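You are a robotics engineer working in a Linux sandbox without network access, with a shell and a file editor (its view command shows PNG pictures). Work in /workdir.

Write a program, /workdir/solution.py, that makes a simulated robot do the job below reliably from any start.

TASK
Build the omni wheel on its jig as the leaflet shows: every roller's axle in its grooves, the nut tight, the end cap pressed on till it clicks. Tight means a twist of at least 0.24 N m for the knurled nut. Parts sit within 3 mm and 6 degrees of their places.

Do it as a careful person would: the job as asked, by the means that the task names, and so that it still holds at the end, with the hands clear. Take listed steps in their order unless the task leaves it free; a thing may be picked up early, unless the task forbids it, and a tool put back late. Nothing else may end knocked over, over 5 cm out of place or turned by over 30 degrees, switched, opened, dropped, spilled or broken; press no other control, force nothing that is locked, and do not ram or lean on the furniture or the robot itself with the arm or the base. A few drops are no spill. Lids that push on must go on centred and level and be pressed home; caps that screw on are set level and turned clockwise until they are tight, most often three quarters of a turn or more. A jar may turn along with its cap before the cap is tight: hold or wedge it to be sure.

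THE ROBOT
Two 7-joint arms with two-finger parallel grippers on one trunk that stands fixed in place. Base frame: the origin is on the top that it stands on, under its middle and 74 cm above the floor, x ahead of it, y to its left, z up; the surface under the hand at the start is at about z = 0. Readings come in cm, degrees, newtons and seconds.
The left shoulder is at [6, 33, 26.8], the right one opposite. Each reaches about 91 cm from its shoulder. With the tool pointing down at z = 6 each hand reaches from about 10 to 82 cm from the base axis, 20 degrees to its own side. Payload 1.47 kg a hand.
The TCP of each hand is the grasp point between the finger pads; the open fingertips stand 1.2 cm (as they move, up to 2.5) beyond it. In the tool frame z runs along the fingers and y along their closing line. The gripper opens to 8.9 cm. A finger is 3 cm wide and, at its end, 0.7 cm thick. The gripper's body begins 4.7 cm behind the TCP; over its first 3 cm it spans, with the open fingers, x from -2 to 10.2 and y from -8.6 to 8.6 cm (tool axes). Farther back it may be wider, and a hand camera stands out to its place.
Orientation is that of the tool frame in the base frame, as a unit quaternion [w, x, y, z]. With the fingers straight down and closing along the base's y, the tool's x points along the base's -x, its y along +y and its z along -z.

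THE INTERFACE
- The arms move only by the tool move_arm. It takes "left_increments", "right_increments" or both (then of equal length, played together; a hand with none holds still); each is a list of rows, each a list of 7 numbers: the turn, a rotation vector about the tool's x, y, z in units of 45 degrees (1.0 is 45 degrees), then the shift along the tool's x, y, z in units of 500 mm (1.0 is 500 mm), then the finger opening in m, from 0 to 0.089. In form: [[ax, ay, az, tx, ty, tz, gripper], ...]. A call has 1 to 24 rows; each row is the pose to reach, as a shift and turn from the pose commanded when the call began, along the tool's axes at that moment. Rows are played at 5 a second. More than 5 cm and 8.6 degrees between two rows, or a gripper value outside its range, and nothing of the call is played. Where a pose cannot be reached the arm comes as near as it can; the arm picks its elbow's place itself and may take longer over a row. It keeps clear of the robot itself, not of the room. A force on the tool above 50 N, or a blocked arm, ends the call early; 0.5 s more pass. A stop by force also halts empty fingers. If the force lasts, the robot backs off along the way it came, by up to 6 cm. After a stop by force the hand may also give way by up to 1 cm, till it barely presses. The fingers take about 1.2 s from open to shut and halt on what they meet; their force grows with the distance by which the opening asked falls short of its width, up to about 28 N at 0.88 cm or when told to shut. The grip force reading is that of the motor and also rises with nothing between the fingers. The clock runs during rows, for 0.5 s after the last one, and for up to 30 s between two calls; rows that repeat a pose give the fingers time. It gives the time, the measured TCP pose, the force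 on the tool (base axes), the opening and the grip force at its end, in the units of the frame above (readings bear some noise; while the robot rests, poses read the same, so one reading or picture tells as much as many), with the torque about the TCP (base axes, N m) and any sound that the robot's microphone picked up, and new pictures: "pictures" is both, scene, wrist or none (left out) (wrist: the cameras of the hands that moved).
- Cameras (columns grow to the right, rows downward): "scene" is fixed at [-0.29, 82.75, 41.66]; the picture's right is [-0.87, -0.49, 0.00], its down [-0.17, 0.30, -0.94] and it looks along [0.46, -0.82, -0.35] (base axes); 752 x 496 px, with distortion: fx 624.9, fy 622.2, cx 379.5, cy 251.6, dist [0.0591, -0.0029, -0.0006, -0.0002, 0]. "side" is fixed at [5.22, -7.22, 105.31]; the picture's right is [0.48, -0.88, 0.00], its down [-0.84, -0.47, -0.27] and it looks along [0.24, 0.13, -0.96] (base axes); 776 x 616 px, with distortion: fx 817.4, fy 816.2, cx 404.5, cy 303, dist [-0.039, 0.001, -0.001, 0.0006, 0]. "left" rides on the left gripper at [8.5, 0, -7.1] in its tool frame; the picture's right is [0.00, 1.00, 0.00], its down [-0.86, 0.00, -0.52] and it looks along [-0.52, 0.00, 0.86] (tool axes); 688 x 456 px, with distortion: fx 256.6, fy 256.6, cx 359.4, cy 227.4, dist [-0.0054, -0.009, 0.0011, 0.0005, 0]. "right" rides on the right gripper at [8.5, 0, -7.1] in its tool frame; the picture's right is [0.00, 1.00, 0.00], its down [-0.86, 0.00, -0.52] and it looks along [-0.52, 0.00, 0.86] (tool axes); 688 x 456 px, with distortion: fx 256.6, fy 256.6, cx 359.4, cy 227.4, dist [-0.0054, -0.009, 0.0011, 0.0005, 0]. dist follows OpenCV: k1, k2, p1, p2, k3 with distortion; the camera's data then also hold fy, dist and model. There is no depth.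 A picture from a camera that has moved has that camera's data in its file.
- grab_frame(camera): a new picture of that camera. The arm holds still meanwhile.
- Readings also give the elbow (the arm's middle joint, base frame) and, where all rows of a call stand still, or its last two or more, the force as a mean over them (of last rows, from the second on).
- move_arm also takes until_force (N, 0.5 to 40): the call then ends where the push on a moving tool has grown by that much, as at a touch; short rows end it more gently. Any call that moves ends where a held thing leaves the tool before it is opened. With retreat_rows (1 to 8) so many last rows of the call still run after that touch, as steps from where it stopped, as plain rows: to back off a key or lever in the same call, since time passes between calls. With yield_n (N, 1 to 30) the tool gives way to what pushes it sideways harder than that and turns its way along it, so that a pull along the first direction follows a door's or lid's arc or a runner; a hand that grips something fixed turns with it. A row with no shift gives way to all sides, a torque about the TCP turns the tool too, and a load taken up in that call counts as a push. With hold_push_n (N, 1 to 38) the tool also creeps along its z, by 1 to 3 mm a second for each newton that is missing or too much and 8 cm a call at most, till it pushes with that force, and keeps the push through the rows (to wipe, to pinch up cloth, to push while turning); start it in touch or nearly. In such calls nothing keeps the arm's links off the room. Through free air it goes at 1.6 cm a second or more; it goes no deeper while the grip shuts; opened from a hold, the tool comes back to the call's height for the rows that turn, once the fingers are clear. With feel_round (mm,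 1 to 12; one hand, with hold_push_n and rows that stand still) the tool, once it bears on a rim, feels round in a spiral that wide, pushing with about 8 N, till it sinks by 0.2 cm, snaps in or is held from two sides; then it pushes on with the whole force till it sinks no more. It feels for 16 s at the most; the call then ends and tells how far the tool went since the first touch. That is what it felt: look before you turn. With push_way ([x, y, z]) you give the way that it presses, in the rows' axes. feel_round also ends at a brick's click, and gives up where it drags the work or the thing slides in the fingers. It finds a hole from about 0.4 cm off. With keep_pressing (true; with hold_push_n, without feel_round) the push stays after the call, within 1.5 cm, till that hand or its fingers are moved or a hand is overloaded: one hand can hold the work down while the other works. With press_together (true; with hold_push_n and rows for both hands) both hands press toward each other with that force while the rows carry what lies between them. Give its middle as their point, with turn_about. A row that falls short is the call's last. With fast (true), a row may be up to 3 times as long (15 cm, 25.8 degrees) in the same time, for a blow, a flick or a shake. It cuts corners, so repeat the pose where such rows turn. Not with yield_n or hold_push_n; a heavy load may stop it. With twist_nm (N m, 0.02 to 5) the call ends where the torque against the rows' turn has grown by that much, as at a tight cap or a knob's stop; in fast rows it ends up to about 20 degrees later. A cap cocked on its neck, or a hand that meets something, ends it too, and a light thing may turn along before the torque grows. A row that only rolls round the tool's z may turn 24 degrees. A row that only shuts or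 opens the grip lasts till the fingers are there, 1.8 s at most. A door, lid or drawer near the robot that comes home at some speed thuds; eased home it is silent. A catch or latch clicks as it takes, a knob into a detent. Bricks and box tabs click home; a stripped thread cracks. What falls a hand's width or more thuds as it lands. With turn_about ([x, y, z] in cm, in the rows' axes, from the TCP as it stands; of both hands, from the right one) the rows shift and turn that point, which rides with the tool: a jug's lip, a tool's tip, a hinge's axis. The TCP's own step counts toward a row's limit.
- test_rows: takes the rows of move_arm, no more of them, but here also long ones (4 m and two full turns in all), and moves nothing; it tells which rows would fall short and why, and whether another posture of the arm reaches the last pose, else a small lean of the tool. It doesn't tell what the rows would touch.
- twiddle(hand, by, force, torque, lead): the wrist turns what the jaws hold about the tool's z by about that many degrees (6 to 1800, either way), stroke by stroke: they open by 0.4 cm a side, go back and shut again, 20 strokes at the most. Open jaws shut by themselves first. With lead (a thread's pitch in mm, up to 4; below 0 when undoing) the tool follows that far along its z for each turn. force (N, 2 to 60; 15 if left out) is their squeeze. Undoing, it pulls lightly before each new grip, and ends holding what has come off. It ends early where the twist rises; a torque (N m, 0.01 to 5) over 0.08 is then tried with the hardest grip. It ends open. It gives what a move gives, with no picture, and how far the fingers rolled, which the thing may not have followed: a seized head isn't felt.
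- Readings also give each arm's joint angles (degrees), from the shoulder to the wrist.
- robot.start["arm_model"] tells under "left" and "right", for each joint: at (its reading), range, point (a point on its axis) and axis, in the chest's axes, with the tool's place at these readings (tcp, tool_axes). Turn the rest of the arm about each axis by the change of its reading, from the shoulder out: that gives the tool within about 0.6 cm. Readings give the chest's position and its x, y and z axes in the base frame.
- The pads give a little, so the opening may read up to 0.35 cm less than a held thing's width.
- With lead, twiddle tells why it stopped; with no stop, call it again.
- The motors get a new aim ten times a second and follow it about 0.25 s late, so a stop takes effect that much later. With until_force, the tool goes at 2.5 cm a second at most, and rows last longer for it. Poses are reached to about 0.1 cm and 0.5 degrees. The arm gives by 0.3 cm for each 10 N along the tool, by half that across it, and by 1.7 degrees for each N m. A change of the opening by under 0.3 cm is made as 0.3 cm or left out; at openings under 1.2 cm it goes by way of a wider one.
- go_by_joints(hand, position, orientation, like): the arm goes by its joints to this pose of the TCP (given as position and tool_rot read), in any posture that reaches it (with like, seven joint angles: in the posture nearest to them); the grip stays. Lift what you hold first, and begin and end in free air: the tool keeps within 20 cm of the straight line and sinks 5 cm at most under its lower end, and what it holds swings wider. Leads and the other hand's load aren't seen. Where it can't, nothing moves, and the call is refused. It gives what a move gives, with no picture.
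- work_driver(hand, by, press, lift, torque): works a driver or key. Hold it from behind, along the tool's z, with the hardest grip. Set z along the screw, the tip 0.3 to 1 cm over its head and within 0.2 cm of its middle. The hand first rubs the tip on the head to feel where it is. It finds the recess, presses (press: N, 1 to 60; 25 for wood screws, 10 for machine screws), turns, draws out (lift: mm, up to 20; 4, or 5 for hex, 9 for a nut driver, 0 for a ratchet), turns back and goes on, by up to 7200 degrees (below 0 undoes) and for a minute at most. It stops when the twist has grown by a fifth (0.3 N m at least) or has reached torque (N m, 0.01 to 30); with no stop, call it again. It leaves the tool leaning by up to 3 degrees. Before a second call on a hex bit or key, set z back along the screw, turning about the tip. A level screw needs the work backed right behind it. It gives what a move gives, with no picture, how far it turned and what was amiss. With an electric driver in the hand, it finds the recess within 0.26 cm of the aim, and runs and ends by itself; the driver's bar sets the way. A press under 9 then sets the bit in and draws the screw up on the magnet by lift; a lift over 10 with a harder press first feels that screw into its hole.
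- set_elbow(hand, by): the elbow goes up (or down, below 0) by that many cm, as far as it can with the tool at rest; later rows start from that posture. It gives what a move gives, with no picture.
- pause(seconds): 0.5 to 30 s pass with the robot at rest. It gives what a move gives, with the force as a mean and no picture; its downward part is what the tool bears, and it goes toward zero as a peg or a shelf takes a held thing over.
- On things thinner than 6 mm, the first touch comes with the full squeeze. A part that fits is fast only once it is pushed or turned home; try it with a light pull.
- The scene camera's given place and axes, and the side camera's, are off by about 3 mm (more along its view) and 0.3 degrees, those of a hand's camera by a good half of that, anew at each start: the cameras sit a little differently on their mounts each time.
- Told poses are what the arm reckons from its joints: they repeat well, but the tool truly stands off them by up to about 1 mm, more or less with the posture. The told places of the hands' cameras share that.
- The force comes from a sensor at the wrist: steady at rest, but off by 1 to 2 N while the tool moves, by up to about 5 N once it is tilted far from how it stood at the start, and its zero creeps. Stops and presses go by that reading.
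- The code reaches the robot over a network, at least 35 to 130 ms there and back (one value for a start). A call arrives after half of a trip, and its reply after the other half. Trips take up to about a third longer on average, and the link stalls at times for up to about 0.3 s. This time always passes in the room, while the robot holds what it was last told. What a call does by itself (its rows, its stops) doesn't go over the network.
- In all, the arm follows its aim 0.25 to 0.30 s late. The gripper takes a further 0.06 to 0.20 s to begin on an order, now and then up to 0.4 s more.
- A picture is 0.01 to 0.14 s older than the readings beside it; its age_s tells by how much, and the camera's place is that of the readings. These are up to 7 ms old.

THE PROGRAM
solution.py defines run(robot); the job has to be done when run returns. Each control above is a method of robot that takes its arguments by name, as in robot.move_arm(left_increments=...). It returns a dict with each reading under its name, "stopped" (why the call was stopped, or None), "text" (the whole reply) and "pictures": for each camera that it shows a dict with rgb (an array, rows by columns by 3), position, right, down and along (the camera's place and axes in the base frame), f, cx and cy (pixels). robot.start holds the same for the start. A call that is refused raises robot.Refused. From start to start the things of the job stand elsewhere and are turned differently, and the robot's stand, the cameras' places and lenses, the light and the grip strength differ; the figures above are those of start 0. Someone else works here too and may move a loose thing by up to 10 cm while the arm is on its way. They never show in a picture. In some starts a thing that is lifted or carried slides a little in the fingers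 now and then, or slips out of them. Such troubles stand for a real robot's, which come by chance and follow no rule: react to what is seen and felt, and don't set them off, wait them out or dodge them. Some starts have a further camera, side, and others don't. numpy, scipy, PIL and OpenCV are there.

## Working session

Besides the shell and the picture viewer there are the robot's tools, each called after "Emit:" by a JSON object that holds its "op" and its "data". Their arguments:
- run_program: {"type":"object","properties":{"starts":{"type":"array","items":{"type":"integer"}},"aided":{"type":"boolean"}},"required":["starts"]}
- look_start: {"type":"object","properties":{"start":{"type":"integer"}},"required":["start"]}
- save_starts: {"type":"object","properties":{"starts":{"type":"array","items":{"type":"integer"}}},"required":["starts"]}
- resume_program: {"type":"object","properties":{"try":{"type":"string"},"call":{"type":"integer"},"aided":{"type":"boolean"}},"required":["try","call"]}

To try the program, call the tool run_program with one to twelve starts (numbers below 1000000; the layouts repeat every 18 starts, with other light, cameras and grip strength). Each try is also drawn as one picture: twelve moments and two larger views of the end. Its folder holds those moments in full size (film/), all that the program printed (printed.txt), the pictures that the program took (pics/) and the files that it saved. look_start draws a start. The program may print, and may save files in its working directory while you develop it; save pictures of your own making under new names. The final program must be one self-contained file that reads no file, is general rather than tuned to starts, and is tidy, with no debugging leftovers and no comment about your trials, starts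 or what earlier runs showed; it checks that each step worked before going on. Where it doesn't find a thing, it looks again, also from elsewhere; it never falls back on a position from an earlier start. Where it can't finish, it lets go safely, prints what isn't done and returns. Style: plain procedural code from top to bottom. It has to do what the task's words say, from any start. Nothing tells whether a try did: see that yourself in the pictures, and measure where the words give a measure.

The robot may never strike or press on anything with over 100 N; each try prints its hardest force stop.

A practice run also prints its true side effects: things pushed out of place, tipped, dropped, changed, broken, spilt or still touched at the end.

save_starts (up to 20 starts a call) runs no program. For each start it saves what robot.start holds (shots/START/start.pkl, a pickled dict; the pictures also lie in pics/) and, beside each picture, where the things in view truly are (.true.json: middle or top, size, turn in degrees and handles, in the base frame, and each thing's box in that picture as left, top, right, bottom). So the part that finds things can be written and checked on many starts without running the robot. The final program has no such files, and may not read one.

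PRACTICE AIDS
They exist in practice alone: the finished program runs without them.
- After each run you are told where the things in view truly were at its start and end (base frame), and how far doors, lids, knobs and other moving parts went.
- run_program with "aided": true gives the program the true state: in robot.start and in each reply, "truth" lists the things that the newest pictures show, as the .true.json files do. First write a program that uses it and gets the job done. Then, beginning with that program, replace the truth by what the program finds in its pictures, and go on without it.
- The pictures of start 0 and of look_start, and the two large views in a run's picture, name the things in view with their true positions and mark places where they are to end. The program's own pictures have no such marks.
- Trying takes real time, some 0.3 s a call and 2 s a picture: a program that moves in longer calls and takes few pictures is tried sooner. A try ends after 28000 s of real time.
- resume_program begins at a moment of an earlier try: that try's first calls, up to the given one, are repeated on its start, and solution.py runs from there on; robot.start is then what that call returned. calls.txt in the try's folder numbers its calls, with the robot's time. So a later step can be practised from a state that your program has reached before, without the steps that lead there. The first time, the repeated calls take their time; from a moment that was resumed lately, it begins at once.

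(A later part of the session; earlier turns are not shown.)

```bash
cd /workdir && cat src/h_place.py src/i_finish.py src/z_run.py
```

```text
# ---------------------------------------------------------------- building in

STUD_TOP = 11.87
# Height of each part when built in, height above that at which it first meets the wheel, and at which it is let go.
STACK = {"hub": (2.8, 1.35, 0), "inner spider": (3.4, 5.29, 1.3), "middle spider": (5.07, 3.62, 0),
         "outer spider": (8.0, 0.69, 0), "washer": (8.9, 2.97, 0.4), "nut": (9.3, 2.57, 1.4), "cap": (11.0, 0.87, 0),
         "roller": (None, 1.1, 0)}


def seat(kind, slot):
    """Where a part belongs, from the jig and the parts built in so far."""
    if kind == "roller":
        spider_kind, turn, axle = ("inner spider", 0, 1.45) if slot < 4 else ("middle spider", 45, 2.72)
        return built(spider_kind)[0]["pose"] @ pose(yaw=turn + 90 * slot) @ pose([SEAT, 0, axle], 90)
    return pose([*built()[0]["pose"][:2, 3], STACK[kind][0]], yaw_of(top_layer()[0]["pose"]))


def top_layer():
    """The uppermost of jig, hub and spiders, and what lies on it."""
    parts = built()
    return parts[max(i for i, thing in enumerate(parts) if thing["kind"] in ("jig", "hub") or "spider" in thing["kind"]):]


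def check_wheel(views):
    """Measures where the wheel stands as seen from this posture of the arm; hub and spiders have some play."""
    before = [built()[0]["pose"], top_layer()[0]["pose"]]  # dbg
    fit([built()], views, [0.1, 0.1, 0, 0, 0, 0.1], THINGS, error=0.2)
    if built("hub"):
        fit([built()[1:]], views, [0, 0, 0, 0, 0, 1.5], THINGS, error=0.3)
    if built("inner spider") and not built("outer spider"):
        fit([top_layer()], views, [0.04, 0.04, 0, 0, 0, 1], THINGS, error=0.15)
    log("  wheel", step_between(before[0], built()[0]["pose"])[[0, 1, 5]], "top", step_between(before[1], top_layer()[0]["pose"])[[0, 1, 5]], versus(top_layer()[0]))  # dbg


def downward(hand):
    return (tool(hand)[:3, :3].T @ [0, 0, -1]).tolist()


def push(hand, force=6):
    move(hand, None, rest=7, hold_push_n=force, push_way=downward(hand))


def wiggle(hand):
    """Turns and shifts the held part a very little to and fro while it presses down."""
    axes, rows = tool(hand)[:3, :3], []
    for phase in np.radians(np.arange(0, 1080, 45)):
        size = min(1, phase / 3, (6 * np.pi - 0.78 - phase) / 3)
        turn, shift = [0, 0, 1.6 * size * math.sin(phase * 2 / 3)], 0.1 * size * np.array([math.cos(phase), math.sin(phase), 0])
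        rows.append([*(turn @ axes / 45), *(shift @ axes / 50), NOW[hand]["opening"] / 100])
    call("move_arm", **{hand + "_increments": np.array(rows).tolist()}, hold_push_n=5, push_way=downward(hand))
    note_aim(hand, tool(hand))


def feel(hand, force=8):
    move(hand, None, rest=3, hold_push_n=force, feel_round=3, push_way=downward(hand))


def load_height(hand):
    return (tool(hand) @ NOW[hand]["held"])[2, 3]


def lower_in(hand, entry, bottom, margin):
    """Lowers the held part past the height at which it meets the wheel to the bottom, working it past what it catches on."""
    remedies = [feel, push] * 2 if NOW[hand]["thing"]["kind"] in ("nut", "washer") else [push, wiggle, feel] * 2
    for _ in range(12):
        height = load_height(hand)
        slow = height > entry - 0.3 or height < bottom + 1.5
        goal = bottom - 0.15 if height < bottom + 1.8 else entry - 0.6 if slow else bottom + 1.2
        stopped = move(hand, raised(aimed(hand), goal - height), step=0.08 if slow else 0.25, until_force=4 if slow else 6)
        log("  lowered to %.2f" % (load_height(hand) - bottom), bool(stopped), forces(hand))  # dbg
        if stopped and load_height(hand) > bottom + margin and holds(hand):
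            view = look(hand)
            check_grip(hand, view)
            draw("caught", [NOW[hand]["thing"]] + built(), [view])  # dbg
        if load_height(hand) < bottom + margin or not holds(hand) or (stopped and not remedies):
            break
        if stopped:
            name = remedies[0].__name__  # dbg
            remedies.pop(0)(hand)
            log("  %s to %.2f" % (name, load_height(hand) - bottom), forces(hand))  # dbg
    return holds(hand) and load_height(hand) < bottom + margin


def turn_in_seat(hand, thing, held, slot):
    """How a part held thus is best turned in its seat, or None if the hand can't put it in."""
    kind = thing["kind"]
    cost, gap, turn = best_turn(hand, thing, held, seat(kind, slot), (24, 32) if slot < 4 else (14, 22), STACK[kind][2])
    log("  turn in seat", hand, kind, slot, "cost %.0f gap %.2f" % (cost, gap))  # dbg
    if kind == "roller":
        firm = abs(held[0, 3]) < 1.1 and held[2, 3] < fingertip(GRIPS[kind][0]) - 0.08
        return turn if cost < 200 and firm and abs(held[1, 0]) < 0.5 and gap > -0.05 else None
    return turn if cost < 200 and -held[2, 2] > 0.99 else None


def line_up(hand, slot):
    """Brings the held part just over its seat, correcting by sight on the way. Gives its turn in the seat, or None."""
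    thing = NOW[hand]["thing"]
    kind = thing["kind"]
    bottom, entry, _ = STACK[kind]

    def aim(height):
        return raised(seat(kind, slot) @ turn @ inv(NOW[hand]["held"]), height)

    turn = turn_in_seat(hand, thing, NOW[hand]["held"], slot)
    if turn is None or not travel(hand, aim(0)):
        return None
    clear = entry + 3.5 if kind in ("roller", "hub") else STUD_TOP + 1.5 - bottom
    for height in (clear, entry + 0.6):
        if not holds(hand) or move(hand, aim(height), step=2 if height == clear else 0.5, until_force=8):
            return None
        view = look(hand)
        merit = check_grip(hand, view)
        check_wheel([view])
        draw("insert", [thing] + built(), [view])  # dbg
        if merit < SURE:
            return None
        move(hand, aim(height))
    move(hand, aim(entry + 0.3))
    log("  miss", step_between(tool(hand), aim(entry + 0.3)))  # dbg
    return turn


def miss_from_seat(thing, target, views):
    """Fits a part at or somewhat over its seat: how far it is off, and how well the views agree."""
    axes, trials = pose(yaw=yaw_of(target))[:3, :3], []
    for height in (0, 0.4, 0.8, 1.2):
        trial = {**thing, "pose": raised(target, height)}
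        if thing["kind"] == "nut":
            trial["pose"] = max([trial["pose"] @ pose(yaw=yaw) for yaw in range(0, 30, 6)],
                                key=lambda T: agreement({**thing, "pose": T}, views, built()))
        others = [t for t in THINGS if t is not thing]
        fit([[trial]], views, [0.2, 0.2, 0.3, 0 if thing["kind"] == "roller" else 2, 2, 3], others, axes, 0.2)
        trials.append((agreement(trial, views, others) - 0.05 * (height > 0), trial["pose"]))
    merit, thing["pose"] = max(trials, key=lambda t: t[0])
    return step_between(target, thing["pose"], axes), merit


def check_seat(thing, target, views):
    """Looks whether a part that has been let go lies in its seat; if not, it counts as loose where it is seen."""
    miss, merit = miss_from_seat(thing, target, views)
    log("  placed", miss, "merit %.2f" % merit, versus(thing))  # dbg
    draw("placed", [thing] + built(), views)  # dbg
    x, y, z, roll, pitch, yaw = abs(miss)
    if thing["kind"] == "roller":
        seated = x < 0.45 and y + 2.7 * math.radians(yaw) < 0.24 and z < 0.25 and pitch < 6
    else:
        seated = max(x, y, z) < 0.27 and max(roll, pitch) < (3 if "spider" in thing["kind"] else 6)
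    forget(thing)
    if merit > SURE:
        T = nudged(target, [0, 0, 0, 0, 0, miss[5] * (thing["kind"] != "roller")]) if seated else thing["pose"]
        THINGS.append({"kind": thing["kind"], "pose": T, "built": seated, "step": thing["step"]})
    log("NOTE not seated") if not (seated and merit > SURE) else None  # dbg
    return seated and merit > SURE


def look_at_wheel(hand):
    views = [look(hand)] + side_look(hand)
    check_wheel(views)
    return views


def check_rollers(hand):
    """Looks again at the rollers of the top layer, one of which may have left its grooves."""
    for thing in top_layer()[1:]:
        T = pose(seat(*thing["step"])[:3, 3], yaw_of(seat(*thing["step"])) + 90) @ pose([0, 0, 9]) @ DOWN
        if thing["kind"] == "roller" and any(travel(hand, T @ pose(yaw=turn)) and not move(hand, T @ pose(yaw=turn))
                                             for turn in (0, 90, -90, 180)):
            views = look_at_wheel(hand)
            check_seat(thing, seat(*thing["step"]), views)


def meets_thread(hand):
    """Lowers the nut on till it sits on the thread; the wrong way up it slides past it."""
    stopped = move(hand, raised(aimed(hand), -0.8), step=0.08, until_force=3)
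    log("  thread at %.2f" % (load_height(hand) - STACK["nut"][0]), bool(stopped), forces(hand))  # dbg
    return bool(stopped) and holds(hand)


def screw_down(hand, thing):
    """Runs the nut, which has been started on the stud, down and tightens it. Tells whether it is seen to be down."""
    axis = seat("nut", 0)[:3, 3] * [1, 1, 0] + [0, 0, 9.9 + fingertip(3.2)]
    T = pose(axis, yaw_of(aimed(hand) @ DOWN)) @ DOWN
    grip(hand, 4.8)
    NOW[hand]["thing"] = None
    for attempt in range(3):
        move(hand, raised(T, max(0, aimed(hand)[2, 3] - T[2, 3])))
        move(hand, T, step=0.3, until_force=6)
        stopped = None
        for turn in [-360] * (attempt > 0) + [900] * 5:
            stopped = call("twiddle", hand=hand, by=turn, force=15, torque=0.35 if turn > 0 else 0.8,
                           lead=math.copysign(1.5, turn))["stopped"]
            note_aim(hand, tool(hand))
            log("  twiddled", turn, stopped, forces(hand))  # dbg
            if stopped and turn > 0:
                break
        grip(hand, 4.8)
        T = pose(axis, yaw_of(aimed(hand) @ DOWN)) @ DOWN
        move(hand, raised(T, 5))
        views = look_at_wheel(hand)
        miss, merit = miss_from_seat(thing, seat("nut", 0), views)
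        log("  nut", miss, "merit %.2f" % merit, versus(thing))  # dbg
        if merit < SURE or norm(miss[:2]) > 0.5:
            forget(thing)
            return False
        if "rose to the torque" in str(stopped) and miss[2] < 0.27:
            return check_seat(thing, seat("nut", 0), views)
    raise RuntimeError("the nut is on the stud but doesn't run down tight")


def press_on(hand):
    """Presses the held cap onto the stud till it clicks."""
    NOW["heard"] = ""
    move(hand, raised(aimed(hand), -1.0), step=0.08, until_force=3)
    for press, force in ((feel, 14), (push, 20), (feel, 26)):
        if holds(hand) and not clicked():
            press(hand, force)
            log("  pressed", force, "%.2f" % (load_height(hand) - STACK["cap"][0]), forces(hand))  # dbg
    return clicked()


def clicked():
    return "snap" in NOW["heard"] or "click" in NOW["heard"]


def build_in(hand, step):
    """Puts the held part into the wheel; if it won't go in, puts it down on the table."""
    thing, (kind, slot) = NOW[hand]["thing"], step
    _, entry, release = STACK[kind]
    thing["step"], stuck = step, 0
    for _ in range(3):
        turn = line_up(hand, slot)
        if turn is None:
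            break
        checkpoint("over_" + kind) if kind in ("nut", "cap") else None  # dbg
        target = seat(kind, slot) @ turn
        if kind == "cap":
            home = press_on(hand)
        else:
            home = lower_in(hand, target[2, 3] + entry, target[2, 3] + release, 0.5 if kind == "hub" else 0.24)
        if home and (kind != "nut" or meets_thread(hand)):
            thing["pose"] = target
            if kind == "nut":
                return screw_down(hand, thing)
            let_go(hand)
            views = look_at_wheel(hand)
            return check_seat(thing, seat(kind, slot) @ turn, views)
        stuck += 1
        move(hand, raised(aimed(hand), 4), step=0.4)
    lift(hand)
    if check_load(hand):
        set_down(hand)
        if stuck > 2 and kind in ("nut", "cap"):  # it must be upside down
            thing["pose"] = thing["pose"] @ pose([0, 0, shape(kind)["high"][2] - 0.1], roll=180)
    if stuck > 1 and "spider" in kind:
        check_rollers(hand)
    return False


# ---------------------------------------------------------------- the job

ORDER = [("hub", 0), ("inner spider", 0), *[("roller", k) for k in range(4)], ("middle spider", 0),
         *[("roller", k) for k in range(4, 8)], ("outer spider", 0), ("washer", 0), ("nut", 0), ("cap", 0)]


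def in_the_way(thing):
    """Whether a loose part would lie on or under the wheel, or so near to it that it could hardly be gripped."""
    wheel = finished_wheel()
    if thing["kind"] == "hub" or apart(thing, wheel) > 17:
        return False
    if norm(skin(thing)[:, :2] - wheel["pose"][:2, 3], axis=1).min() < 6.7:
        return True
    fixed = [t for t in THINGS if t["kind"] not in GRIPS]
    with_wheel, without = [plan_grasp(thing, things, {})["cost"] for things in (fixed + [wheel], fixed)]
    log("in the way?", thing["kind"], describe(thing), round(with_wheel), round(without))  # dbg
    return with_wheel > without + 20


def take_one(things, handicap):
    """Picks up whichever of the things is easiest to get at. Gives the hand that has it, or None."""
    plans = []
    for thing in sorted(things, key=lambda t: apart(t, built()[0]) + 50 * t.get("hard", 0)):
        plans.append(plan_grasp(thing, THINGS, handicap))
        thing["hard"] = plans[-1]["cost"] > 35
        if not thing["hard"]:
            break
    plan = min(plans, key=lambda option: option["cost"])
    thing, hand = plan["thing"], plan["hand"]
    thing["tries"] = thing.get("tries", 0) + 1
    if not hand:
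        tree = cKDTree(skin(thing))
        gaps = [(tree.query(skin(t))[0].min(), k) for k, t in enumerate(loose()) if t is not thing]
        if gaps and min(gaps)[0] < 2:
            loose()[min(gaps)[1]]["in the way"] = True
    if not hand or not pick(plan) or (plan["poor"] and not toppled(thing) and shift_aside(hand)):
        return None
    return hand if lift_out(hand) else None


def clear_the_jig():
    """Moves the parts that are in the wheel's way to free spots of the table."""
    for _ in range(12):
        for thing in loose():
            if "in the way" not in thing:
                thing["in the way"] = in_the_way(thing)
        things = [thing for thing in loose() if thing["in the way"] and thing.get("tries", 0) < 5]
        if not things:
            break
        hand = take_one(things, {})
        if hand:
            set_down(hand)
        checkpoint("aside")  # dbg


def try_step(step):
    """One attempt to fetch a part and build it in, with the hand that can put it in if both reach it."""
    kind, slot = step
    closed, height, beyond, yaws = GRIPS[kind]
    plain = inv(pose([0, 0, height], yaws[0]) @ DOWN @ pose([0, 0, beyond - fingertip(closed)]))
    handicap = {hand: 2 * REGRIP * (turn_in_seat(hand, {"kind": kind}, plain, slot) is None) for hand in HANDS}
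    hand = take_one(loose(kind), handicap)
    if hand:
        build_in(hand, step)


def steps_left():
    return [step for step in ORDER if step not in [thing.get("step") for thing in built()]]


def build_wheel():
    attempts = dict.fromkeys(ORDER, 0)
    while steps_left():
        step = steps_left()[0]
        kind = step[0]
        checkpoint("step%d" % len(built()))  # dbg
        attempts[step] += 1
        if attempts[step] > 15:
            raise RuntimeError(f"the {kind} could not be built in")
        for thing in [thing for thing in loose(kind) if thing.get("tries", 0) > 3]:
            forget(thing)
        if len(known(kind)) < WANTED[kind] and not search(kind) and not loose(kind):
            raise RuntimeError(f"the {kind} is not to be found")
        clear_the_jig()
        if loose(kind):
            try_step(step)
        if "dropped by" in NOW:  # what fell may have hit the wheel
            check_rollers(NOW.pop("dropped by"))


def run(robot):
    NOW.update(robot=robot, reply=robot.start, heard="")
    for hand in HANDS:
        NOW[hand] = {"opening": 8.9, "offset": np.zeros(3), "thing": None}
        note_aim(hand, tool(hand))
    load_arms(robot.start)
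    load_cameras(robot.start)
    try:
        survey()
        log([(t["kind"], describe(t)) for t in THINGS])  # dbg
        build_wheel()
    except (RuntimeError, LookupError, ValueError, robot.Refused) as trouble:
        print("Stopped:", trouble)
    for hand in HANDS:
        if holds(hand):
            set_down(hand)
        park(hand)
    print("Not built in: " + ", ".join(kind for kind, _ in steps_left()) if steps_left() else "The wheel is built.")
```

```bash
cd /workdir && cat src/b_shapes.py dev/hooks.py dev/lib.py dev/ev.py dev/sub.py dev/build.sh dev/final.sh dev/x_stress.py dev/t8.py
```

```text
# ---------------------------------------------------------------- shapes of the parts and the gripper

CELL = 0.025
SEAT = 4.84  # from the wheel's axis to a roller's axle


def circle(radius, count=48):
    angle = np.arange(count) * 2 * np.pi / count
    return np.c_[np.cos(angle), np.sin(angle)] * np.reshape(radius, (-1, 1))


def oblong(x, y, offset=(0, 0)):
    return np.array([[x, y], [-x, y], [-x, -y], [x, -y]]) + offset


def star(yaw, grooves=False):
    """Outline of a spider's layer with a notch for a roller toward yaw."""
    groove = [(4.6, 2.42), (4.6, 3.06), (5.07, 3.06), (5.07, 2.42)] * grooves
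    half = np.array([(1.99, 1.1), (3.39, 2.42), *groove, (5.38, 2.42), (5.38, 3.09)])
    arm = np.vstack([half, [(4.3, 4.3)], half[::-1, ::-1]])
    return np.vstack([arm @ pose(yaw=yaw + 90 * k)[:2, :2].T for k in range(4)])


def spider(low, high, yaw, grooves=False):
    hole, floor = oblong(1.14, 1.14), high - 0.39 * grooves
    return [(star(yaw), low, floor, hole)] + [(star(yaw, True), floor, high, hole)] * grooves


def barrel(z):
    return 1.39 - 0.48 * (z / 2.33) ** 2


# Each thing as flat slabs (outline, bottom, top, hole) and turned pieces (radius against height, bore).
SLABS = {
    "jig": [(oblong(5.37, 5.37), 0, 0.81, None), (oblong(0.44, 0.44), 2.75, 4.15, None)],
    "hub": [(oblong(1.085, 1.085), 0.58, 5.89, None)],
    "inner spider": spider(0, 1.65, 0, True),
    "middle spider": spider(0, 1.27, 0) + spider(1.27, 2.92, 45, True),
    "outer spider": spider(0, 0.9, 45),
    "nut": [(circle([1.77, 1.58] * 12, 24), 0, 1.39, circle(0.61, 24))],
    "rest": [(oblong(2.5, 0.8), 0, 1.0, None)],
    "tray": [(oblong(9.2, 3.2), 0, 0.3, None)] + [(oblong(9.2, 0.4, (0, y)), 0.3, 2.2, None) for y in (-2.8, 2.8)],
}
TURNED = {
    "jig": [([(2.2, 0.81), (2.2, 2.75)], 0)],
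    "hub": [([(2.3, 0), (2.3, 0.58)], 0), ([(0.5, 5.89), (0.5, 9.06)], 0)],
    "washer": [([(1.9, 0), (1.9, 0.4)], 0.64)],
    "rest": [([(0.5, 1.0), (0.5, 1.7)], 0)],
    "wheel": [([(6.3, 3.3), (6.3, 9.2)], 0), ([(1.8, 9.2), (1.8, 12.2)], 0)],
    "cap": [([(1.09, 0), (1.09, 1.16)], 0), ([(1.09, 1.16), (0.7, 1.59)], 0)],
    "roller": [([(barrel(z), z) for z in np.linspace(-2.33, 2.33, 15)], 0),
               ([(0.15, -3.0), (0.15, -2.33)], 0), ([(0.15, 2.33), (0.15, 3.0)], 0)],
}


def line_points(a, b):
    count = max(1, int(norm(b - a) / 0.2))
    points = a + ((np.arange(count) + 0.5) / count)[:, None] * (b - a)
    return np.c_[points, np.tile((b - a) / norm(b - a), (count, 1))]


def solid_at(model, points):
    cell = np.clip((points - model["low"]) / CELL + 0.5, 0, model["last"]).astype(np.intp)
    return (model["plan"][cell[..., 1], cell[..., 0]] & model["levels"][cell[..., 2]]) > 0


@functools.cache
def shape(kind):
    """A thing's volume, its sharp edges (point and direction), its round flanks and points all over its skin."""
    slabs, edges, flanks = list(SLABS.get(kind, [])), [], []
    rims = [(loop, z) for outline, low, high, hole in slabs for loop in (outline, hole) for z in (low, high)]
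    for outline, low, high, hole in slabs:
        for corner in [*outline, *(hole if hole is not None and len(hole) == 4 else [])]:
            edges.append(line_points(np.r_[corner, low], np.r_[corner, high]))
    for profile, bore in TURNED.get(kind, []):
        hole = circle(bore, 24) if bore else None
        rims += [(loop, z) for r, z in (profile[0], profile[-1]) for loop in (circle(r, int(10 + 22 * r)), hole)]
        for (r0, z0), (r1, z1) in itertools.pairwise(profile):
            slabs.append((circle(min(r0, r1)), z0, z1, hole))
            flanks += [(r, z, (r1 - r0) / (z1 - z0)) for r, z, *_ in line_points(np.array([r0, z0]), np.array([r1, z1]))]
    corners = np.array([(*p, z) for outline, low, high, _ in slabs for p in outline for z in (low, high)])
    model = {"low": corners.min(0) - 0.1, "high": corners.max(0) + 0.1, "flanks": np.reshape(flanks, (-1, 3)),
             "frame": pose(pitch=90 * (kind == "roller"))}
    size = np.ceil((model["high"] - model["low"]) / CELL).astype(int)
    model.update(last=size - 1, plan=np.zeros(size[1::-1], np.uint32), levels=np.zeros(size[2], np.uint32))
    heights = model["low"][2] + CELL * np.arange(size[2])
    for bit, (outline, low, high, hole) in enumerate(slabs):
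        loops = [np.round((loop - model["low"][:2]) / CELL).astype(np.int32) for loop in (outline, hole) if loop is not None]
        mask = cv2.erode(cv2.fillPoly(np.zeros(size[1::-1], np.uint8), loops, 1), np.ones((3, 3)))
        model["plan"] |= mask.astype(np.uint32) << bit
        model["levels"] |= ((heights > low - 0.001) & (heights < high + 0.001)).astype(np.uint32) << bit
    level = np.vstack([line_points(np.r_[a, z], np.r_[b, z]) for loop, z in rims if loop is not None
                       for a, b in zip(loop, np.roll(loop, -1, 0))])
    across = np.cross(level[:, 3:], [0, 0, 0.09])
    around = sum(solid_at(model, level[:, :3] + s * across + [0, 0, up]) for s in (-1, 1) for up in (-0.09, 0.09))
    model["edges"] = np.vstack(edges + [level[(around % 2 == 1) | (kind in ("roller", "cap"))]])
    grid = np.stack(np.meshgrid(*[np.arange(a + 0.16, b, 0.22) for a, b in zip(model["low"], model["high"])]), -1)
    grid = grid[solid_at(model, grid)]
    buried = np.all([solid_at(model, grid + d) for d in 0.23 * np.r_[np.eye(3), -np.eye(3)]], 0)
    model["skin"] = np.random.default_rng(0).permutation(np.vstack([grid[~buried], model["edges"][:, :3]]))
    return model


def skin(thing):
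    model = shape(thing["kind"])
    return put(thing["pose"] @ model["frame"], model["skin"])


def outline(kind, T, eye):
    """Points and directions of the edges that the thing may show to this eye."""
    model = shape(kind)
    T = T @ model["frame"]
    eye, (r, z, slope), edges = put(inv(T), eye), model["flanks"].T, [model["edges"]]
    spread = (r + slope * (eye[2] - z)) / max(1e-6, norm(eye[:2]))
    for side in (1, -1):
        angle = math.atan2(eye[1], eye[0]) + side * np.arccos(np.clip(spread, -1, 1))
        points = np.c_[r * np.cos(angle), r * np.sin(angle), z]
        along = np.cross(np.c_[np.cos(angle), np.sin(angle), -slope], points - eye)
        edges.append(np.c_[points, along / norm(along, axis=1)[:, None]][abs(spread) < 1])
    edges = np.vstack(edges)
    if kind in ("washer", "hub"):  # steel mirrors what is around it, which wipes out the edges at its foot
        edges = edges[(edges[:, 2] > 0.39) & ((edges[:, 2] > 0.8) | (norm(edges[:, :2], axis=1) > 1.6) | (kind == "washer"))]
    return put(T, edges[:, :3]), edges[:, 3:] @ T[:3, :3].T


def crossing(points, eye, low, high):
    """Where the sight lines from points (0) to the eye (1) enter and leave a box."""
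    ray = eye - points + 1e-9
    a, b = (low - points) / ray, (high - points) / ray
    return np.maximum(np.minimum(a, b).max(-1), 0), np.minimum(np.maximum(a, b).min(-1), 1)


def hides(kind, T, points, eye):
    model = shape(kind)
    back = inv(T @ model["frame"])
    points, eye = put(back, points), put(back, eye)
    enter, leave = crossing(points, eye, model["low"], model["high"])
    enter = np.maximum(enter, 0.06 / norm(eye - points, axis=1))
    hidden = leave > enter
    share = enter[hidden, None] + (leave - enter)[hidden, None] * np.linspace(0, 1, 40) ** 1.5
    hidden[hidden] = solid_at(model, points[hidden, None] + share[..., None] * (eye - points[hidden, None])).any(1)
    return hidden


def fingertip(opening):
    """How far the fingertips stand beyond the TCP; they swing on links."""
    return math.sqrt(5.7 ** 2 - (opening / 2 - 0.75) ** 2) - 3.17


def gripper_boxes(opening):
    """The gripper as boxes in the tool frame: their low corners and their high corners."""
    y, z = opening / 2, fingertip(opening)
    knuckle = 5.2 + 0.4 * opening
    half = [(-1.5, y, z - 1.4, 1.5, y + 0.72, z), (-1.5, y, z - 4.6, 1.5, y + 1.3, z - 1.4),
            (-2, 0, -7.5, 2, knuckle, -4.3), (-2.8, 0, -18, 2.8, 5.2, -6.5)]
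    for k in range(4):
        out, depth = np.interp([k, k + 1], [0, 4], [y + 1.3, knuckle]), np.interp(k, [0, 4], [z - 3.7, -4.3])
        half.append((-1.7, out[0] - 1.5, -4.3, 1.7, out[1], depth))
    boxes = np.array(half + [(a, -e, c, d, -b, f) for a, b, c, d, e, f in half]
                     + [(6.8, -1.6, -10, 10.3, 1.6, -5.5), (2, -1, -14, 7, 1, -8.5), (-5, -2, -18, -2, 2, -7)])
    return boxes[:, :3], boxes[:, 3:]


# ---- dev hooks
import pickle, time, os
np.set_printoptions(precision=2, suppress=True, linewidth=220)
_LOG = open("log.txt", "w")
_N = [0]
_TRUTH = [[]]
_T0 = time.time()
_NAMES = {'drive hub': 'hub', 'clamp washer': 'washer', 'knurled nut': 'nut', 'end cap': 'cap', 'roller holder': 'tray', 'washer rest': 'rest'}
_MID = {'hub': 4.53, 'inner spider': .825, 'middle spider': 1.46, 'outer spider': .44, 'washer': .2, 'nut': .7, 'cap': .8, 'roller': 0}
def log(*a):
    print("[%d t%.0f r%.0f]" % (_N[0], NOW["reply"].get("clock", 0), time.time() - _T0), *a, file=_LOG, flush=True)
def describe(t):
    T = t["pose"]
    return "(%.2f %.2f %.2f y%.1f t%.1f)" % (*T[:3, 3], yaw_of(T), math.degrees(math.asin(np.clip(T[2, 0], -1, 1))) if t["kind"] == "roller" else math.degrees(math.acos(min(1, T[2, 2]))))
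def versus(t):
    ts = [u for u in _TRUTH[0] if _NAMES.get(u["name"], u["name"]) == t["kind"]]
    if not ts: return ""
    c = put(t["pose"], [0, 0, _MID[t["kind"]]])
    u = min(ts, key=lambda u: norm(c - u["centre"]))
    return "| true-est %s dyaw %.1f tilt %s" % (u["centre"] - c, (u["yaw"] - yaw_of(t["pose"]) + 45) % 90 - 45, u.get("tilt"))
def forces(h):
    return "F %s M %s w %.2f" % (NOW["reply"][h + "_force"], NOW["reply"][h + "_wrist_torque"], width(h))
def draw(name, things, views):
    ims = []
    for v in views:
        pts = [project(v, put(t["pose"], visible_edges(t, v, THINGS)[0])) for t in things]
        al = np.vstack(pts + [np.zeros((0, 2))])
        if not len(al): al = np.array([[0, 0], [688, 456.]])
        lo, hi = al.min(0), al.max(0); mid = (lo + hi) / 2; s = 600 / max(130, max(hi - lo) + 30)
        A = np.array([[s, 0, 300 - s * mid[0]], [0, s, 300 - s * mid[1]]])
        im = cv2.warpAffine((255 * (v["lens"]["rgb"][..., ::-1] / 255.) ** .65).astype(np.uint8), A, (600, 600), flags=cv2.INTER_CUBIC)
        for k, P in enumerate(pts):
            for p in P: cv2.circle(im, tuple(np.round((p * s + A[:, 2]) * 8).astype(int)), 7, (0, 255, 0) if k == 0 else (0, 255, 255), -1, 16, 3)
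        cv2.putText(im, "%d %s" % (_N[0], name), (5, 20), 0, .6, (0, 0, 255), 2)
        ims.append(im)
    for k, im in enumerate(ims): cv2.imwrite("d%03d_%s%d.jpg" % (_N[0], name, k), im)
    pickle.dump({"views": [{k: v[k] for k in ("hand", "tool", "opening", "lens")} for v in views], "things": things, "state": _state(), "truth": _TRUTH[0]}, open("d%03d_%s.pkl" % (_N[0], name), "wb"))
def _state():
    return {"NOW": {k: v for k, v in NOW.items() if k not in ("robot", "reply", "heard")}, "reply": {k: v for k, v in NOW["reply"].items() if k != "pictures"}, "ARM": ARM, "MOUNT": MOUNT, "ROOM": ROOM, "THINGS": THINGS, "N": _N[0]}
def checkpoint(name):
    log("checkpoint", name)
    pickle.dump(_state(), open("c%03d.pkl" % _N[0], "wb"))
def restore():
    if not RESUME: return False
    s = pickle.load(open(RESUME, "rb")); s = s.get("state", s)
    NOW.update(s["NOW"]); ARM.update(s["ARM"]); MOUNT.update(s["MOUNT"]); ROOM.update(s["ROOM"]); THINGS[:] = s["THINGS"]; _N[0] = s["N"]
    NOW["reply"] = s["reply"]
    for h in HANDS: NOW[h].setdefault("aim", tool(h))
    for t, step in zip(built()[1:], ORDER): t.setdefault("step", step)
    return True
def _extra(r):
    return " | ".join(l for l in r["text"].splitlines() if not l.startswith(("clock", "left_", "right_", "chest", "left joints", "right joints", "head pan")))
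_call = call
def call(name, **a):
    try:
        r = _call(name, **a)
    except NOW["robot"].Refused as e:
        _N[0] += REFUSED_COUNTS
        log("      REFUSED", name, str(e)[:200])
        raise
    _N[0] += 1
    ex = _extra(r)
    if ex or r["stopped"]:
        log("      %s stopped=%s | %s" % (name, r["stopped"], ex[:500]))
    return r
REFUSED_COUNTS = 0
def look(hand):
    r = NOW["robot"].grab_frame(camera=hand)
    _N[0] += 1
    _TRUTH[0] = r.get("truth", [])
    return make_view(hand, r["pictures"][hand])
_survey, _load_cameras = survey, load_cameras
def survey(): restore() or _survey()
def load_cameras(start): RESUME or _load_cameras(start)
import pickle,glob,sys,time,os
for f in sorted(glob.glob('/workdir/src/*.py')): exec(open(f).read())
np.set_printoptions(precision=2,suppress=True,linewidth=200)
NAMES={'drive hub':'hub','clamp washer':'washer','knurled nut':'nut','end cap':'cap','roller holder':'tray','washer rest':'rest'}
def truth_thing(t):
    k=NAMES.get(t['name'],t['name']);c=np.array(t['centre'],float)
    if k=='roller': return {'kind':k,'pose':pose(c,t['yaw']+90),'tilt':t.get('tilt')}
    c[2]=1.0 if k=='washer' else 0
    return {'kind':k,'pose':pose(c,t['yaw'])}
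def load_survey(f):
    d=pickle.load(open(f,'rb'))
    NOW.update(reply=d['start'],left={'opening':8.9,'offset':np.zeros(3)},right={'opening':8.9,'offset':np.zeros(3)});load_arms(d['start']);load_cameras(d['start'])
    views=[];truth={}
    for v in d['views']:
        NOW['reply']=v['reply'];views.append(make_view(v['hand'],v['pic']))
        for t in v['truth']: truth[(t['name'],tuple(t['centre']))]=truth_thing(t)
    return views,list(truth.values())
SURVEYS=sorted(glob.glob('/workdir/runs/00[678]_*/survey.pkl'))
def show(view,gam=.7): return np.ascontiguousarray((255*(view['lens']['rgb'][...,::-1]/255.)**gam).astype(np.uint8))
def sheet(ims,cols,name='a'):
    ims=list(ims)
    while len(ims)%cols: ims.append(ims[0]*0)
    cv2.imwrite(f'/workdir/pics/{name}.png',np.vstack([np.hstack(ims[k:k+cols]) for k in range(0,len(ims),cols)]))

def log(*a): print(*a)
def describe(t):
    T = t["pose"]
    return "(%.2f %.2f %.2f y%.1f t%.1f)" % (*T[:3, 3], yaw_of(T), math.degrees(math.asin(np.clip(T[2, 0], -1, 1))) if t["kind"] == "roller" else math.degrees(math.acos(min(1, T[2, 2]))))
def versus(t): return ""
def draw(*a): pass
def checkpoint(*a): pass
def load_state(f):
    d=pickle.load(open(f if f.startswith('/') else '/workdir/runs/'+f,'rb')); s=d.get('state',d)
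    NOW.update(s["NOW"]); ARM.update(s["ARM"]); MOUNT.update(s["MOUNT"]); ROOM.update(s["ROOM"]); THINGS[:] = s["THINGS"]; NOW['reply']=s['reply']
    views=[]
    for v in d.get('views',[]):
        image = cv2.GaussianBlur(v['lens']["rgb"].astype(np.float32) / 255, (0, 0), 0.7)
        views.append({**v,'image':image,'gradients':gradients(image),'colours':colour_maps(v['hand'],image)})
    return views,d.get('things'),d.get('truth')
import sys,re,glob
# ev.py run [from to] : notable events, or everything in a range of calls
def short(l):
    l=re.sub(r'^\[(\d+) t\d+ r\d+\]\s+',r'\1 ',l.rstrip()).replace('array','').replace('np.float64','')
    l=re.sub(r'stopped=(.*?) \| \1',r'stopped=\1',l)
    l=l.replace("the force on the tool changed by as much as was asked; the commanded pose now lies on the row's line, as far along as the tool got","FORCE")
    return re.sub(r'\s+',' ',l).replace('[ ','[').replace(' ]',']')[:W]
W=int(__import__("os").environ.get("W",190))
for d in sorted(glob.glob('/workdir/runs/'+sys.argv[1])):
    print('==',d.split('/')[-1])
    seen={}
    for l in open(d+'/log.txt'):
        m=re.match(r'\[(\d+) ',l)
        if not m: continue
        n=int(m.group(1))
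        if len(sys.argv)>2:
            if int(sys.argv[2])<=n<=int(sys.argv[3]) and not re.search(r'checkpoint|stopped in row \d+ \(\w+ hand\): the force on the tool changed by as much as was asked(?!.*heard)',l): print(short(l))
            continue
        note=re.search(r'leant|LOST|REFUSED|park:|travel:|heard|out of reach|left the|blocked|above 50|(wiggle|feel) to|NOTE',l)
        mm=re.search(r'merit (-?[\d.]+)',l)
        if mm and 'detect' not in l and float(mm.group(1))<0.48: note=True
        v=re.search(r'  (grip|placed|set down) \[([^\]]*)\]',l)
        if v:
            a=[abs(float(x)) for x in v.group(2).split()]
            if max(a[:3])>0.26 or max(a[3:])>3.5: note=True
        if note:
            key=re.sub(r'[-\d. ]+','',short(l))[:22]
            seen[key]=seen.get(key,0)+1
            if seen[key]<=(1 if re.search('REFUSED|park|travel',l) else 3): print(short(l))
    print('   repeats:',{k:v for k,v in seen.items() if v>3 or (v>1 and re.search('REFUSED|park|travel',k))})
def sub(p,a,b,n=1):
    p='/workdir/src/'+p
    import glob
    p=glob.glob(p+'*')[0]
    s=open(p).read(); assert s.count(a)>=1,(p,a); open(p,'w').write(s.replace(a,b) if n==0 else s.replace(a,b,n))
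def swap(p,start,end,new):
    """replace from the text start up to (not including) the text end (None: end of file)"""
    import glob
    p=glob.glob('/workdir/src/'+p+'*')[0]
    s=open(p).read(); i=s.index(start); j=len(s) if end is None else s.index(end,i+1)
    open(p,'w').write(s[:i]+new+s[j:])
#!/bin/bash
# build.sh [resume.pkl] [extra.py]
cd /workdir
cat src/*.py dev/hooks.py > solution.py
if [ -n "$1" ]; then echo "RESUME = '/workdir/$1'" >> solution.py; else echo "RESUME = None" >> solution.py; fi
if [ -n "$2" ]; then cat $2 >> solution.py; fi
python3 -m py_compile solution.py && wc -l solution.py
#!/bin/bash
cd /workdir
cat src/*.py | grep -v '# dbg' > solution.py
python3 -m py_compile solution.py && wc -l solution.py
_travel = travel
_RNG = []
def travel(hand, *poses):
    if NOW[hand]["thing"] and holds(hand):
        if not _RNG: _RNG.append(np.random.default_rng(int(abs(built()[0]["pose"][0, 3]) * 1e5)))
        rng = _RNG[0]
        if rng.random() < 0.17:
            park(other(hand)); lift(hand)
            here = aimed(hand); way = (above(poses[0]) - here)[:3, 3] * [1, 1, 0]
            s = rng.uniform(0, 0.9)
            if norm(way) > 1:
                move(hand, nudged(here, way * s))
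                log("NOTE FORCED DROP", NOW[hand]["thing"]["kind"], tool(hand)[:3, 3])
                move(hand, nudged(aimed(hand), way / norm(way) * 8), opening=min(8.9, NOW[hand]["closed"] + 1.2), step=2.0)
                call("pause", seconds=1)
    return _travel(hand, *poses)
from lib import *
import lib,sys
lib.log=lambda *a: None
part=int(sys.argv[1])
for f in SURVEYS[part::2]:
    views,truth=load_survey(f)
    measure_room(views)
    jig=candidates('jig',views,*TABLE,1)[0]; jig['built']=True
    THINGS[:]=[jig]+[t for t in truth if t['kind'] in list(GRIPS)+['rest']]
    detect('tray',views,*TABLE)
    out=[]
    def txt(t,p):
        if not p[1]: return 'NONE'
        e=Rotation.from_matrix((inv(t["pose"]) @ p[2] @ DOWN)[:3, :3]).as_euler("ZYX", degrees=True).round()
        return '%.0f%s p%.0f r%.0f'%(p[0],'AXLE' if p[3]==AXLE else '',e[1],e[2])
    for t in loose():
        w=in_the_way(t); p=plan_grasp(t,THINGS,{})
        if p[0]>35:
            keep=THINGS[:]
            THINGS[:]=[u for u in keep if u is t or u['kind']!='roller' or t['kind']!='roller']
            p2=plan_grasp(t,THINGS,{})
            THINGS[:]=keep
            out.append('%s(%.0f,%.0f)%s %s / %s;'%(t['kind'][:5],*t['pose'][:2,3],'W' if w else ':',txt(t,p),txt(t,p2)))
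    print(int(f.split('start')[1].split('/')[0])%18,jig['pose'][:2,3].round(),' '.join(out),flush=True)
```

```bash
cd /workdir && ls runs | tail -20; grep -n "leant" runs/*/log.txt runs/*/printed.txt runs/*/calls.txt 2>/dev/null | cut -c1-260 | head -30; ls runs/033_start64 | head -20
```

```text
026_start43
027_start46
028_start43
029_start43
030_start43
031_start46
032_start54
032_start55
032_start56
032_start57
032_start58
032_start59
032_start63
032_start71
033_start60
033_start61
033_start62
033_start64
033_start65
033_start66
runs/032_start57/log.txt:206:[301 t538 r467]       move_arm stopped=None | the right forearm leant on something, up to 24 N
runs/032_start57/log.txt:207:[302 t540 r468]       go_by_joints stopped=None | the right forearm leant on something, up to 17 N
runs/033_start64/log.txt:322:[477 t924 r1023]       go_by_joints stopped=stopped (right hand): the arm was blocked; the commanded pose is now the measured one | the right forearm leant on something, up to 13 N | stops so far: 1 | stopped (right hand): the arm 
runs/033_start64/log.txt:324:[479 t931 r1034]       go_by_joints stopped=None | the right forearm leant on something, up to 11 N | stops so far: 1
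runs/033_start64/log.txt:418:[539 t1061 r1212]       go_by_joints stopped=None | the right forearm leant on something, up to 17 N | stops so far: 1
runs/033_start64/log.txt:419:[541 t1065 r1216]       go_by_joints stopped=None | the right forearm leant on something, up to 10 N | stops so far: 1
runs/033_start64/log.txt:521:[608 t1213 r1371]       go_by_joints stopped=stopped (right hand): the arm was blocked; the commanded pose is now the measured one | the right forearm leant on something, up to 14 N | stops so far: 2 | stopped (right hand): the arm
runs/033_start64/log.txt:523:[610 t1218 r1375]       go_by_joints stopped=None | the right forearm leant on something, up to 12 N | stops so far: 2
runs/003_start2/printed.txt:3:   TEXT: the right forearm leant on something, up to 58 N | hardest press of base, trunk or arm so far: 57 N | stops so far: 1 | stopped in row 4 (right hand): the arm was blocked (forearm on something outside); the commanded pose
runs/003_start2/printed.txt:6:   TEXT: the right forearm leant on something, up to 90 N | hardest press of base, trunk or arm so far: 67 N | stops so far: 2 | stopped in row 3 (right hand): the arm was blocked (forearm on something outside); the commanded pose
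runs/003_start2/printed.txt:9:   TEXT: right hand out of reach, approached as far as the arm can: row 2 (row 2: joint 4 at its end (1 is at the shoulder); short by 0.3 cm and 2.0 degrees) | the right forearm leant on something, up to 43 N | hardest press of ba
runs/003_start2/printed.txt:12:   TEXT: the right forearm leant on something, up to 41 N | hardest press of base, trunk or arm so far: 67 N | stops so far: 4 | stopped in row 2 (right hand): the arm was blocked (forearm on something outside); the commanded pos
runs/003_start2/printed.txt:15:   TEXT: the right forearm leant on something, up to 52 N | hardest press of base, trunk or arm so far: 67 N | stops so far: 5 | stopped in row 2 (right hand): the arm was blocked (forearm on something outside); the commanded pos
runs/003_start2/printed.txt:18:   TEXT: the right forearm leant on something, up to 42 N | hardest press of base, trunk or arm so far: 67 N | stops so far: 6 | stopped in row 2 (right hand): the arm was blocked (forearm on something outside); the commanded pos
runs/003_start2/printed.txt:21:   TEXT: the right forearm leant on something, up to 53 N | hardest press of base, trunk or arm so far: 67 N | stops so far: 7 | stopped in row 2 (right hand): the arm was blocked (forearm on something outside); the commanded pos
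runs/003_start2/printed.txt:24:   TEXT: the right forearm leant on something, up to 115 N | hardest press of base, trunk or arm so far: 109 N | stops so far: 8 | stopped in row 3 (right hand): the arm was blocked (forearm on something outside); the commanded p
runs/003_start2/printed.txt:27:   TEXT: the right forearm leant on something, up to 52 N | hardest press of base, trunk or arm so far: 109 N | stops so far: 9 | stopped in row 1 (right hand): the arm was blocked (forearm on something outside); the commanded po
runs/003_start2/printed.txt:30:   TEXT: the right forearm leant on something, up to 59 N | hardest press of base, trunk or arm so far: 109 N | stops so far: 10 | stopped in row 1 (right hand): the arm was blocked (forearm on something outside); the commanded p
runs/003_start2/printed.txt:33:   TEXT: the right forearm leant on something, up to 46 N | hardest press of base, trunk or arm so far: 109 N | stops so far: 11 | stopped in row 2 (right hand): the arm was blocked; the commanded pose is now the measured one
runs/003_start2/printed.txt:36:   TEXT: the right forearm leant on something, up to 24 N | hardest press of base, trunk or arm so far: 109 N | stops so far: 12 | stopped in row 2 (right hand): the arm was blocked (forearm on something outside); the commanded p
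runs/003_start2/printed.txt:39:   TEXT: the right forearm leant on something, up to 42 N | hardest press of base, trunk or arm so far: 109 N | stops so far: 13 | stopped in row 2 (right hand): the arm was blocked; the commanded pose is now the measured one
runs/003_start2/printed.txt:42:   TEXT: the right forearm leant on something, up to 42 N | hardest press of base, trunk or arm so far: 109 N | stops so far: 14 | stopped in row 2 (right hand): the arm was blocked (forearm on something outside); the commanded p
runs/003_start2/printed.txt:45:   TEXT: the right forearm leant on something, up to 122 N | hardest press of base, trunk or arm so far: 109 N | stops so far: 15 | stopped in row 3 (right hand): the arm was blocked (forearm on something outside); the commanded 
runs/003_start2/printed.txt:48:   TEXT: the right forearm leant on something, up to 43 N | hardest press of base, trunk or arm so far: 109 N | stops so far: 16 | stopped in row 2 (right hand): the arm was blocked (forearm on something outside); the commanded p
runs/003_start2/printed.txt:51:   TEXT: the right forearm leant on something, up to 44 N | hardest press of base, trunk or arm so far: 109 N | stops so far: 17 | stopped in row 2 (right hand): the arm was blocked (forearm on something outside); the commanded p
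runs/003_start2/printed.txt:54:   TEXT: the right forearm leant on something, up to 44 N | hardest press of base, trunk or arm so far: 109 N | stops so far: 18 | stopped in row 2 (right hand): the arm was blocked (forearm on something outside); the commanded p
runs/003_start2/printed.txt:57:   TEXT: the right forearm leant on something, up to 60 N | hardest press of base, trunk or arm so far: 109 N | stops so far: 19 | stopped in row 2 (right hand): the arm was blocked; the commanded pose is now the measured one
runs/003_start2/printed.txt:60:   TEXT: the right forearm leant on something, up to 44 N | hardest press of base, trunk or arm so far: 109 N | stops so far: 20 | stopped in row 2 (right hand): the arm was blocked (forearm on something outside); the commanded p
runs/003_start2/printed.txt:63:   TEXT: the right forearm leant on something, up to 50 N | hardest press of base, trunk or arm so far: 109 N | stops so far: 21 | stopped in row 3 (right hand): the arm was blocked; the commanded pose is now the measured one
runs/003_start2/printed.txt:66:   TEXT: the right forearm leant on something, up to 56 N | hardest press of base, trunk or arm so far: 109 N | stops so far: 22 | stopped in row 2 (right hand): the arm was blocked (forearm on something outside); the commanded p
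c047.pkl
c065.pkl
c095.pkl
c122.pkl
c135.pkl
c152.pkl
c178.pkl
c206.pkl
c240.pkl
c274.pkl
c301.pkl
c343.pkl
c370.pkl
c410.pkl
c437.pkl
c501.pkl
c569.pkl
c638.pkl
c658.pkl
c692.pkl
```

View /workdir/start0/pics/000_scene.png

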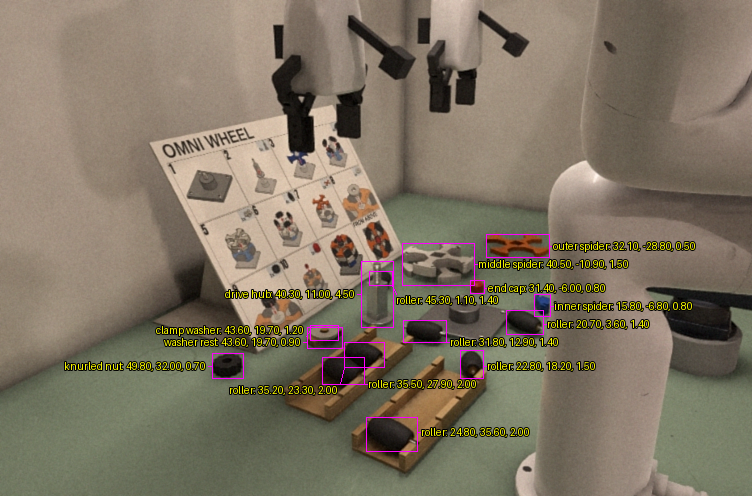

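```bash
cd /workdir && sed -n '318,326p;414,421p;517,525p' runs/033_start64/log.txt | cut -c1-420; grep -nE "^ *(47[4-9]|480|53[6-9]|54[0-2]|60[6-9]|610)[ .:]" runs/033_start64/calls.txt | cut -c1-330; ls runs/033_start64 | grep -v "^c[0-9]" | tr '\n' ' ' | cut -c1-1500
```

```text
[466 t897 r976] detect roller (26.70 7.74 7.29 y39.2 t2.8) score 0.64 merit 0.26
[466 t897 r976] detect roller (25.85 3.21 7.57 y160.1 t1.1) score 0.66 merit 0.24
[466 t897 r976] detect roller (26.76 3.09 6.89 y144.9 t-13.0) score 0.59 merit 0.19
[466 t897 r976] detect roller (31.63 8.43 9.43 y79.8 t20.0) score 0.59 merit 0.11
[477 t924 r1023]       go_by_joints stopped=stopped (right hand): the arm was blocked; the commanded pose is now the measured one | the right forearm leant on something, up to 13 N | stops so far: 1 | stopped (right hand): the arm was blocked; the commanded pose is now the measured one
[477 t924 r1023]       aim right [ 0.14  0.23 -0.04  0.05 -0.24 -0.22]
[479 t931 r1034]       go_by_joints stopped=None | the right forearm leant on something, up to 11 N | stops so far: 1
[480 t931 r1038] detect roller (13.99 16.93 1.86 y93.6 t-36.3) score 0.99 merit 0.28
[480 t931 r1038] detect roller (0.03 12.02 1.62 y-5.4 t20.6) score 1.03 merit 0.19
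[532 t1049 r1201]       go_by_joints stopped=None | stops so far: 1
[534 t1051 r1203]       go_by_joints stopped=None | stops so far: 1
[536 t1056 r1207]       go_by_joints stopped=None | stops so far: 1
[537 t1059 r1210]       go_by_joints stopped=None | stops so far: 1
[539 t1061 r1212]       go_by_joints stopped=None | the right forearm leant on something, up to 17 N | stops so far: 1
[541 t1065 r1216]       go_by_joints stopped=None | the right forearm leant on something, up to 10 N | stops so far: 1
[542 t1065 r1219] detect roller (14.20 16.87 1.91 y104.8 t-31.9) score 0.96 merit 0.29
[542 t1065 r1219] detect roller (14.35 17.03 2.06 y96.6 t-36.5) score 0.82 merit 0.31
[601 t1200 r1360]       go_by_joints stopped=None | stops so far: 1
[603 t1203 r1363]       go_by_joints stopped=None | stops so far: 1
[605 t1208 r1367]       go_by_joints stopped=None | stops so far: 1
[606 t1211 r1369]       go_by_joints stopped=None | stops so far: 1
[608 t1213 r1371]       go_by_joints stopped=stopped (right hand): the arm was blocked; the commanded pose is now the measured one | the right forearm leant on something, up to 14 N | stops so far: 2 | stopped (right hand): the arm was blocked; the commanded pose is now the measured one
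[608 t1213 r1371]       aim right [ 0.21  0.29  0.06  0.36 -0.35 -0.03]
[610 t1218 r1375]       go_by_joints stopped=None | the right forearm leant on something, up to 12 N | stops so far: 2
[611 t1218 r1378] detect roller (14.06 17.14 1.56 y87.5 t-1.8) score 0.99 merit 0.28
[611 t1218 r1378] detect roller (-0.19 12.41 1.33 y-4.8 t18.5) score 1.00 merit 0.26
474:474 919.0 s go_by_joints
475:475 922.1 s go_by_joints
476:476 922.3 s grab_frame
477:477 924.0 s go_by_joints
478:478 924.2 s grab_frame
479:479 930.7 s go_by_joints
480:480 930.8 s grab_frame
536:536 1056.2 s go_by_joints
537:537 1059.2 s go_by_joints
538:538 1059.3 s grab_frame
539:539 1061.0 s go_by_joints
540:540 1061.1 s grab_frame
541:541 1065.4 s go_by_joints
542:542 1065.5 s grab_frame
606:606 1210.8 s go_by_joints
607:607 1210.9 s grab_frame
608:608 1212.7 s go_by_joints
609:609 1212.8 s grab_frame
610:610 1217.7 s go_by_joints
calls.txt d054_pick.pkl d054_pick0.jpg d054_pick1.jpg d072_pick.pkl d072_pick0.jpg d072_pick1.jpg d080_insert.pkl d080_insert0.jpg d083_insert.pkl d083_insert0.jpg d087_caught.pkl d087_caught0.jpg d095_placed.pkl d095_placed0.jpg d095_placed1.jpg d100_pick.pkl d100_pick0.jpg d108_insert.pkl d108_insert0.jpg d111_insert.pkl d111_insert0.jpg d122_placed.pkl d122_placed0.jpg d122_placed1.jpg d129_pick.pkl d129_pick0.jpg d129_pick1.jpg d143_pick.pkl d143_pick0.jpg d143_pick1.jpg d152_search.pkl d152_search0.jpg d152_search1.jpg d152_search2.jpg d158_pick.pkl d158_pick0.jpg d158_pick1.jpg d166_insert.pkl d166_insert0.jpg d169_insert.pkl d169_insert0.jpg d178_placed.pkl d178_placed0.jpg d178_placed1.jpg d186_pick.pkl d186_pick0.jpg d186_pick1.jpg d194_insert.pkl d194_insert0.jpg d197_insert.pkl d197_insert0.jpg d206_placed.pkl d206_placed0.jpg d206_placed1.jpg d213_pick.pkl d213_pick0.jpg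 d213_pick1.jpg d228_search.pkl d228_search0.jpg d228_search1.jpg d228_search2.jpg d234_placed.pkl d234_placed0.jpg d234_placed1.jpg d240_placed.pkl d240_placed0.jpg d240_placed1.jpg d247_pick.pkl d247_pick0.jpg d247_pick1.jpg d262_search.pkl d262_search0.jpg d262_search1.jpg d262_search2.jpg d268_placed.pkl d268_placed0.jpg d268_placed1.jpg d274_placed.pkl d274_placed0.jpg d274_placed1.jpg d281_pick.pkl d281_pick0.jpg d281_pick1.jpg d289_insert.pkl d289_insert0.jpg d292_insert.pkl d292_insert0.jpg d301_placed.pkl d301_placed0.jpg d301_placed1.jpg d315_search.pkl d315_search0.jpg d315_search1.jpg d
```

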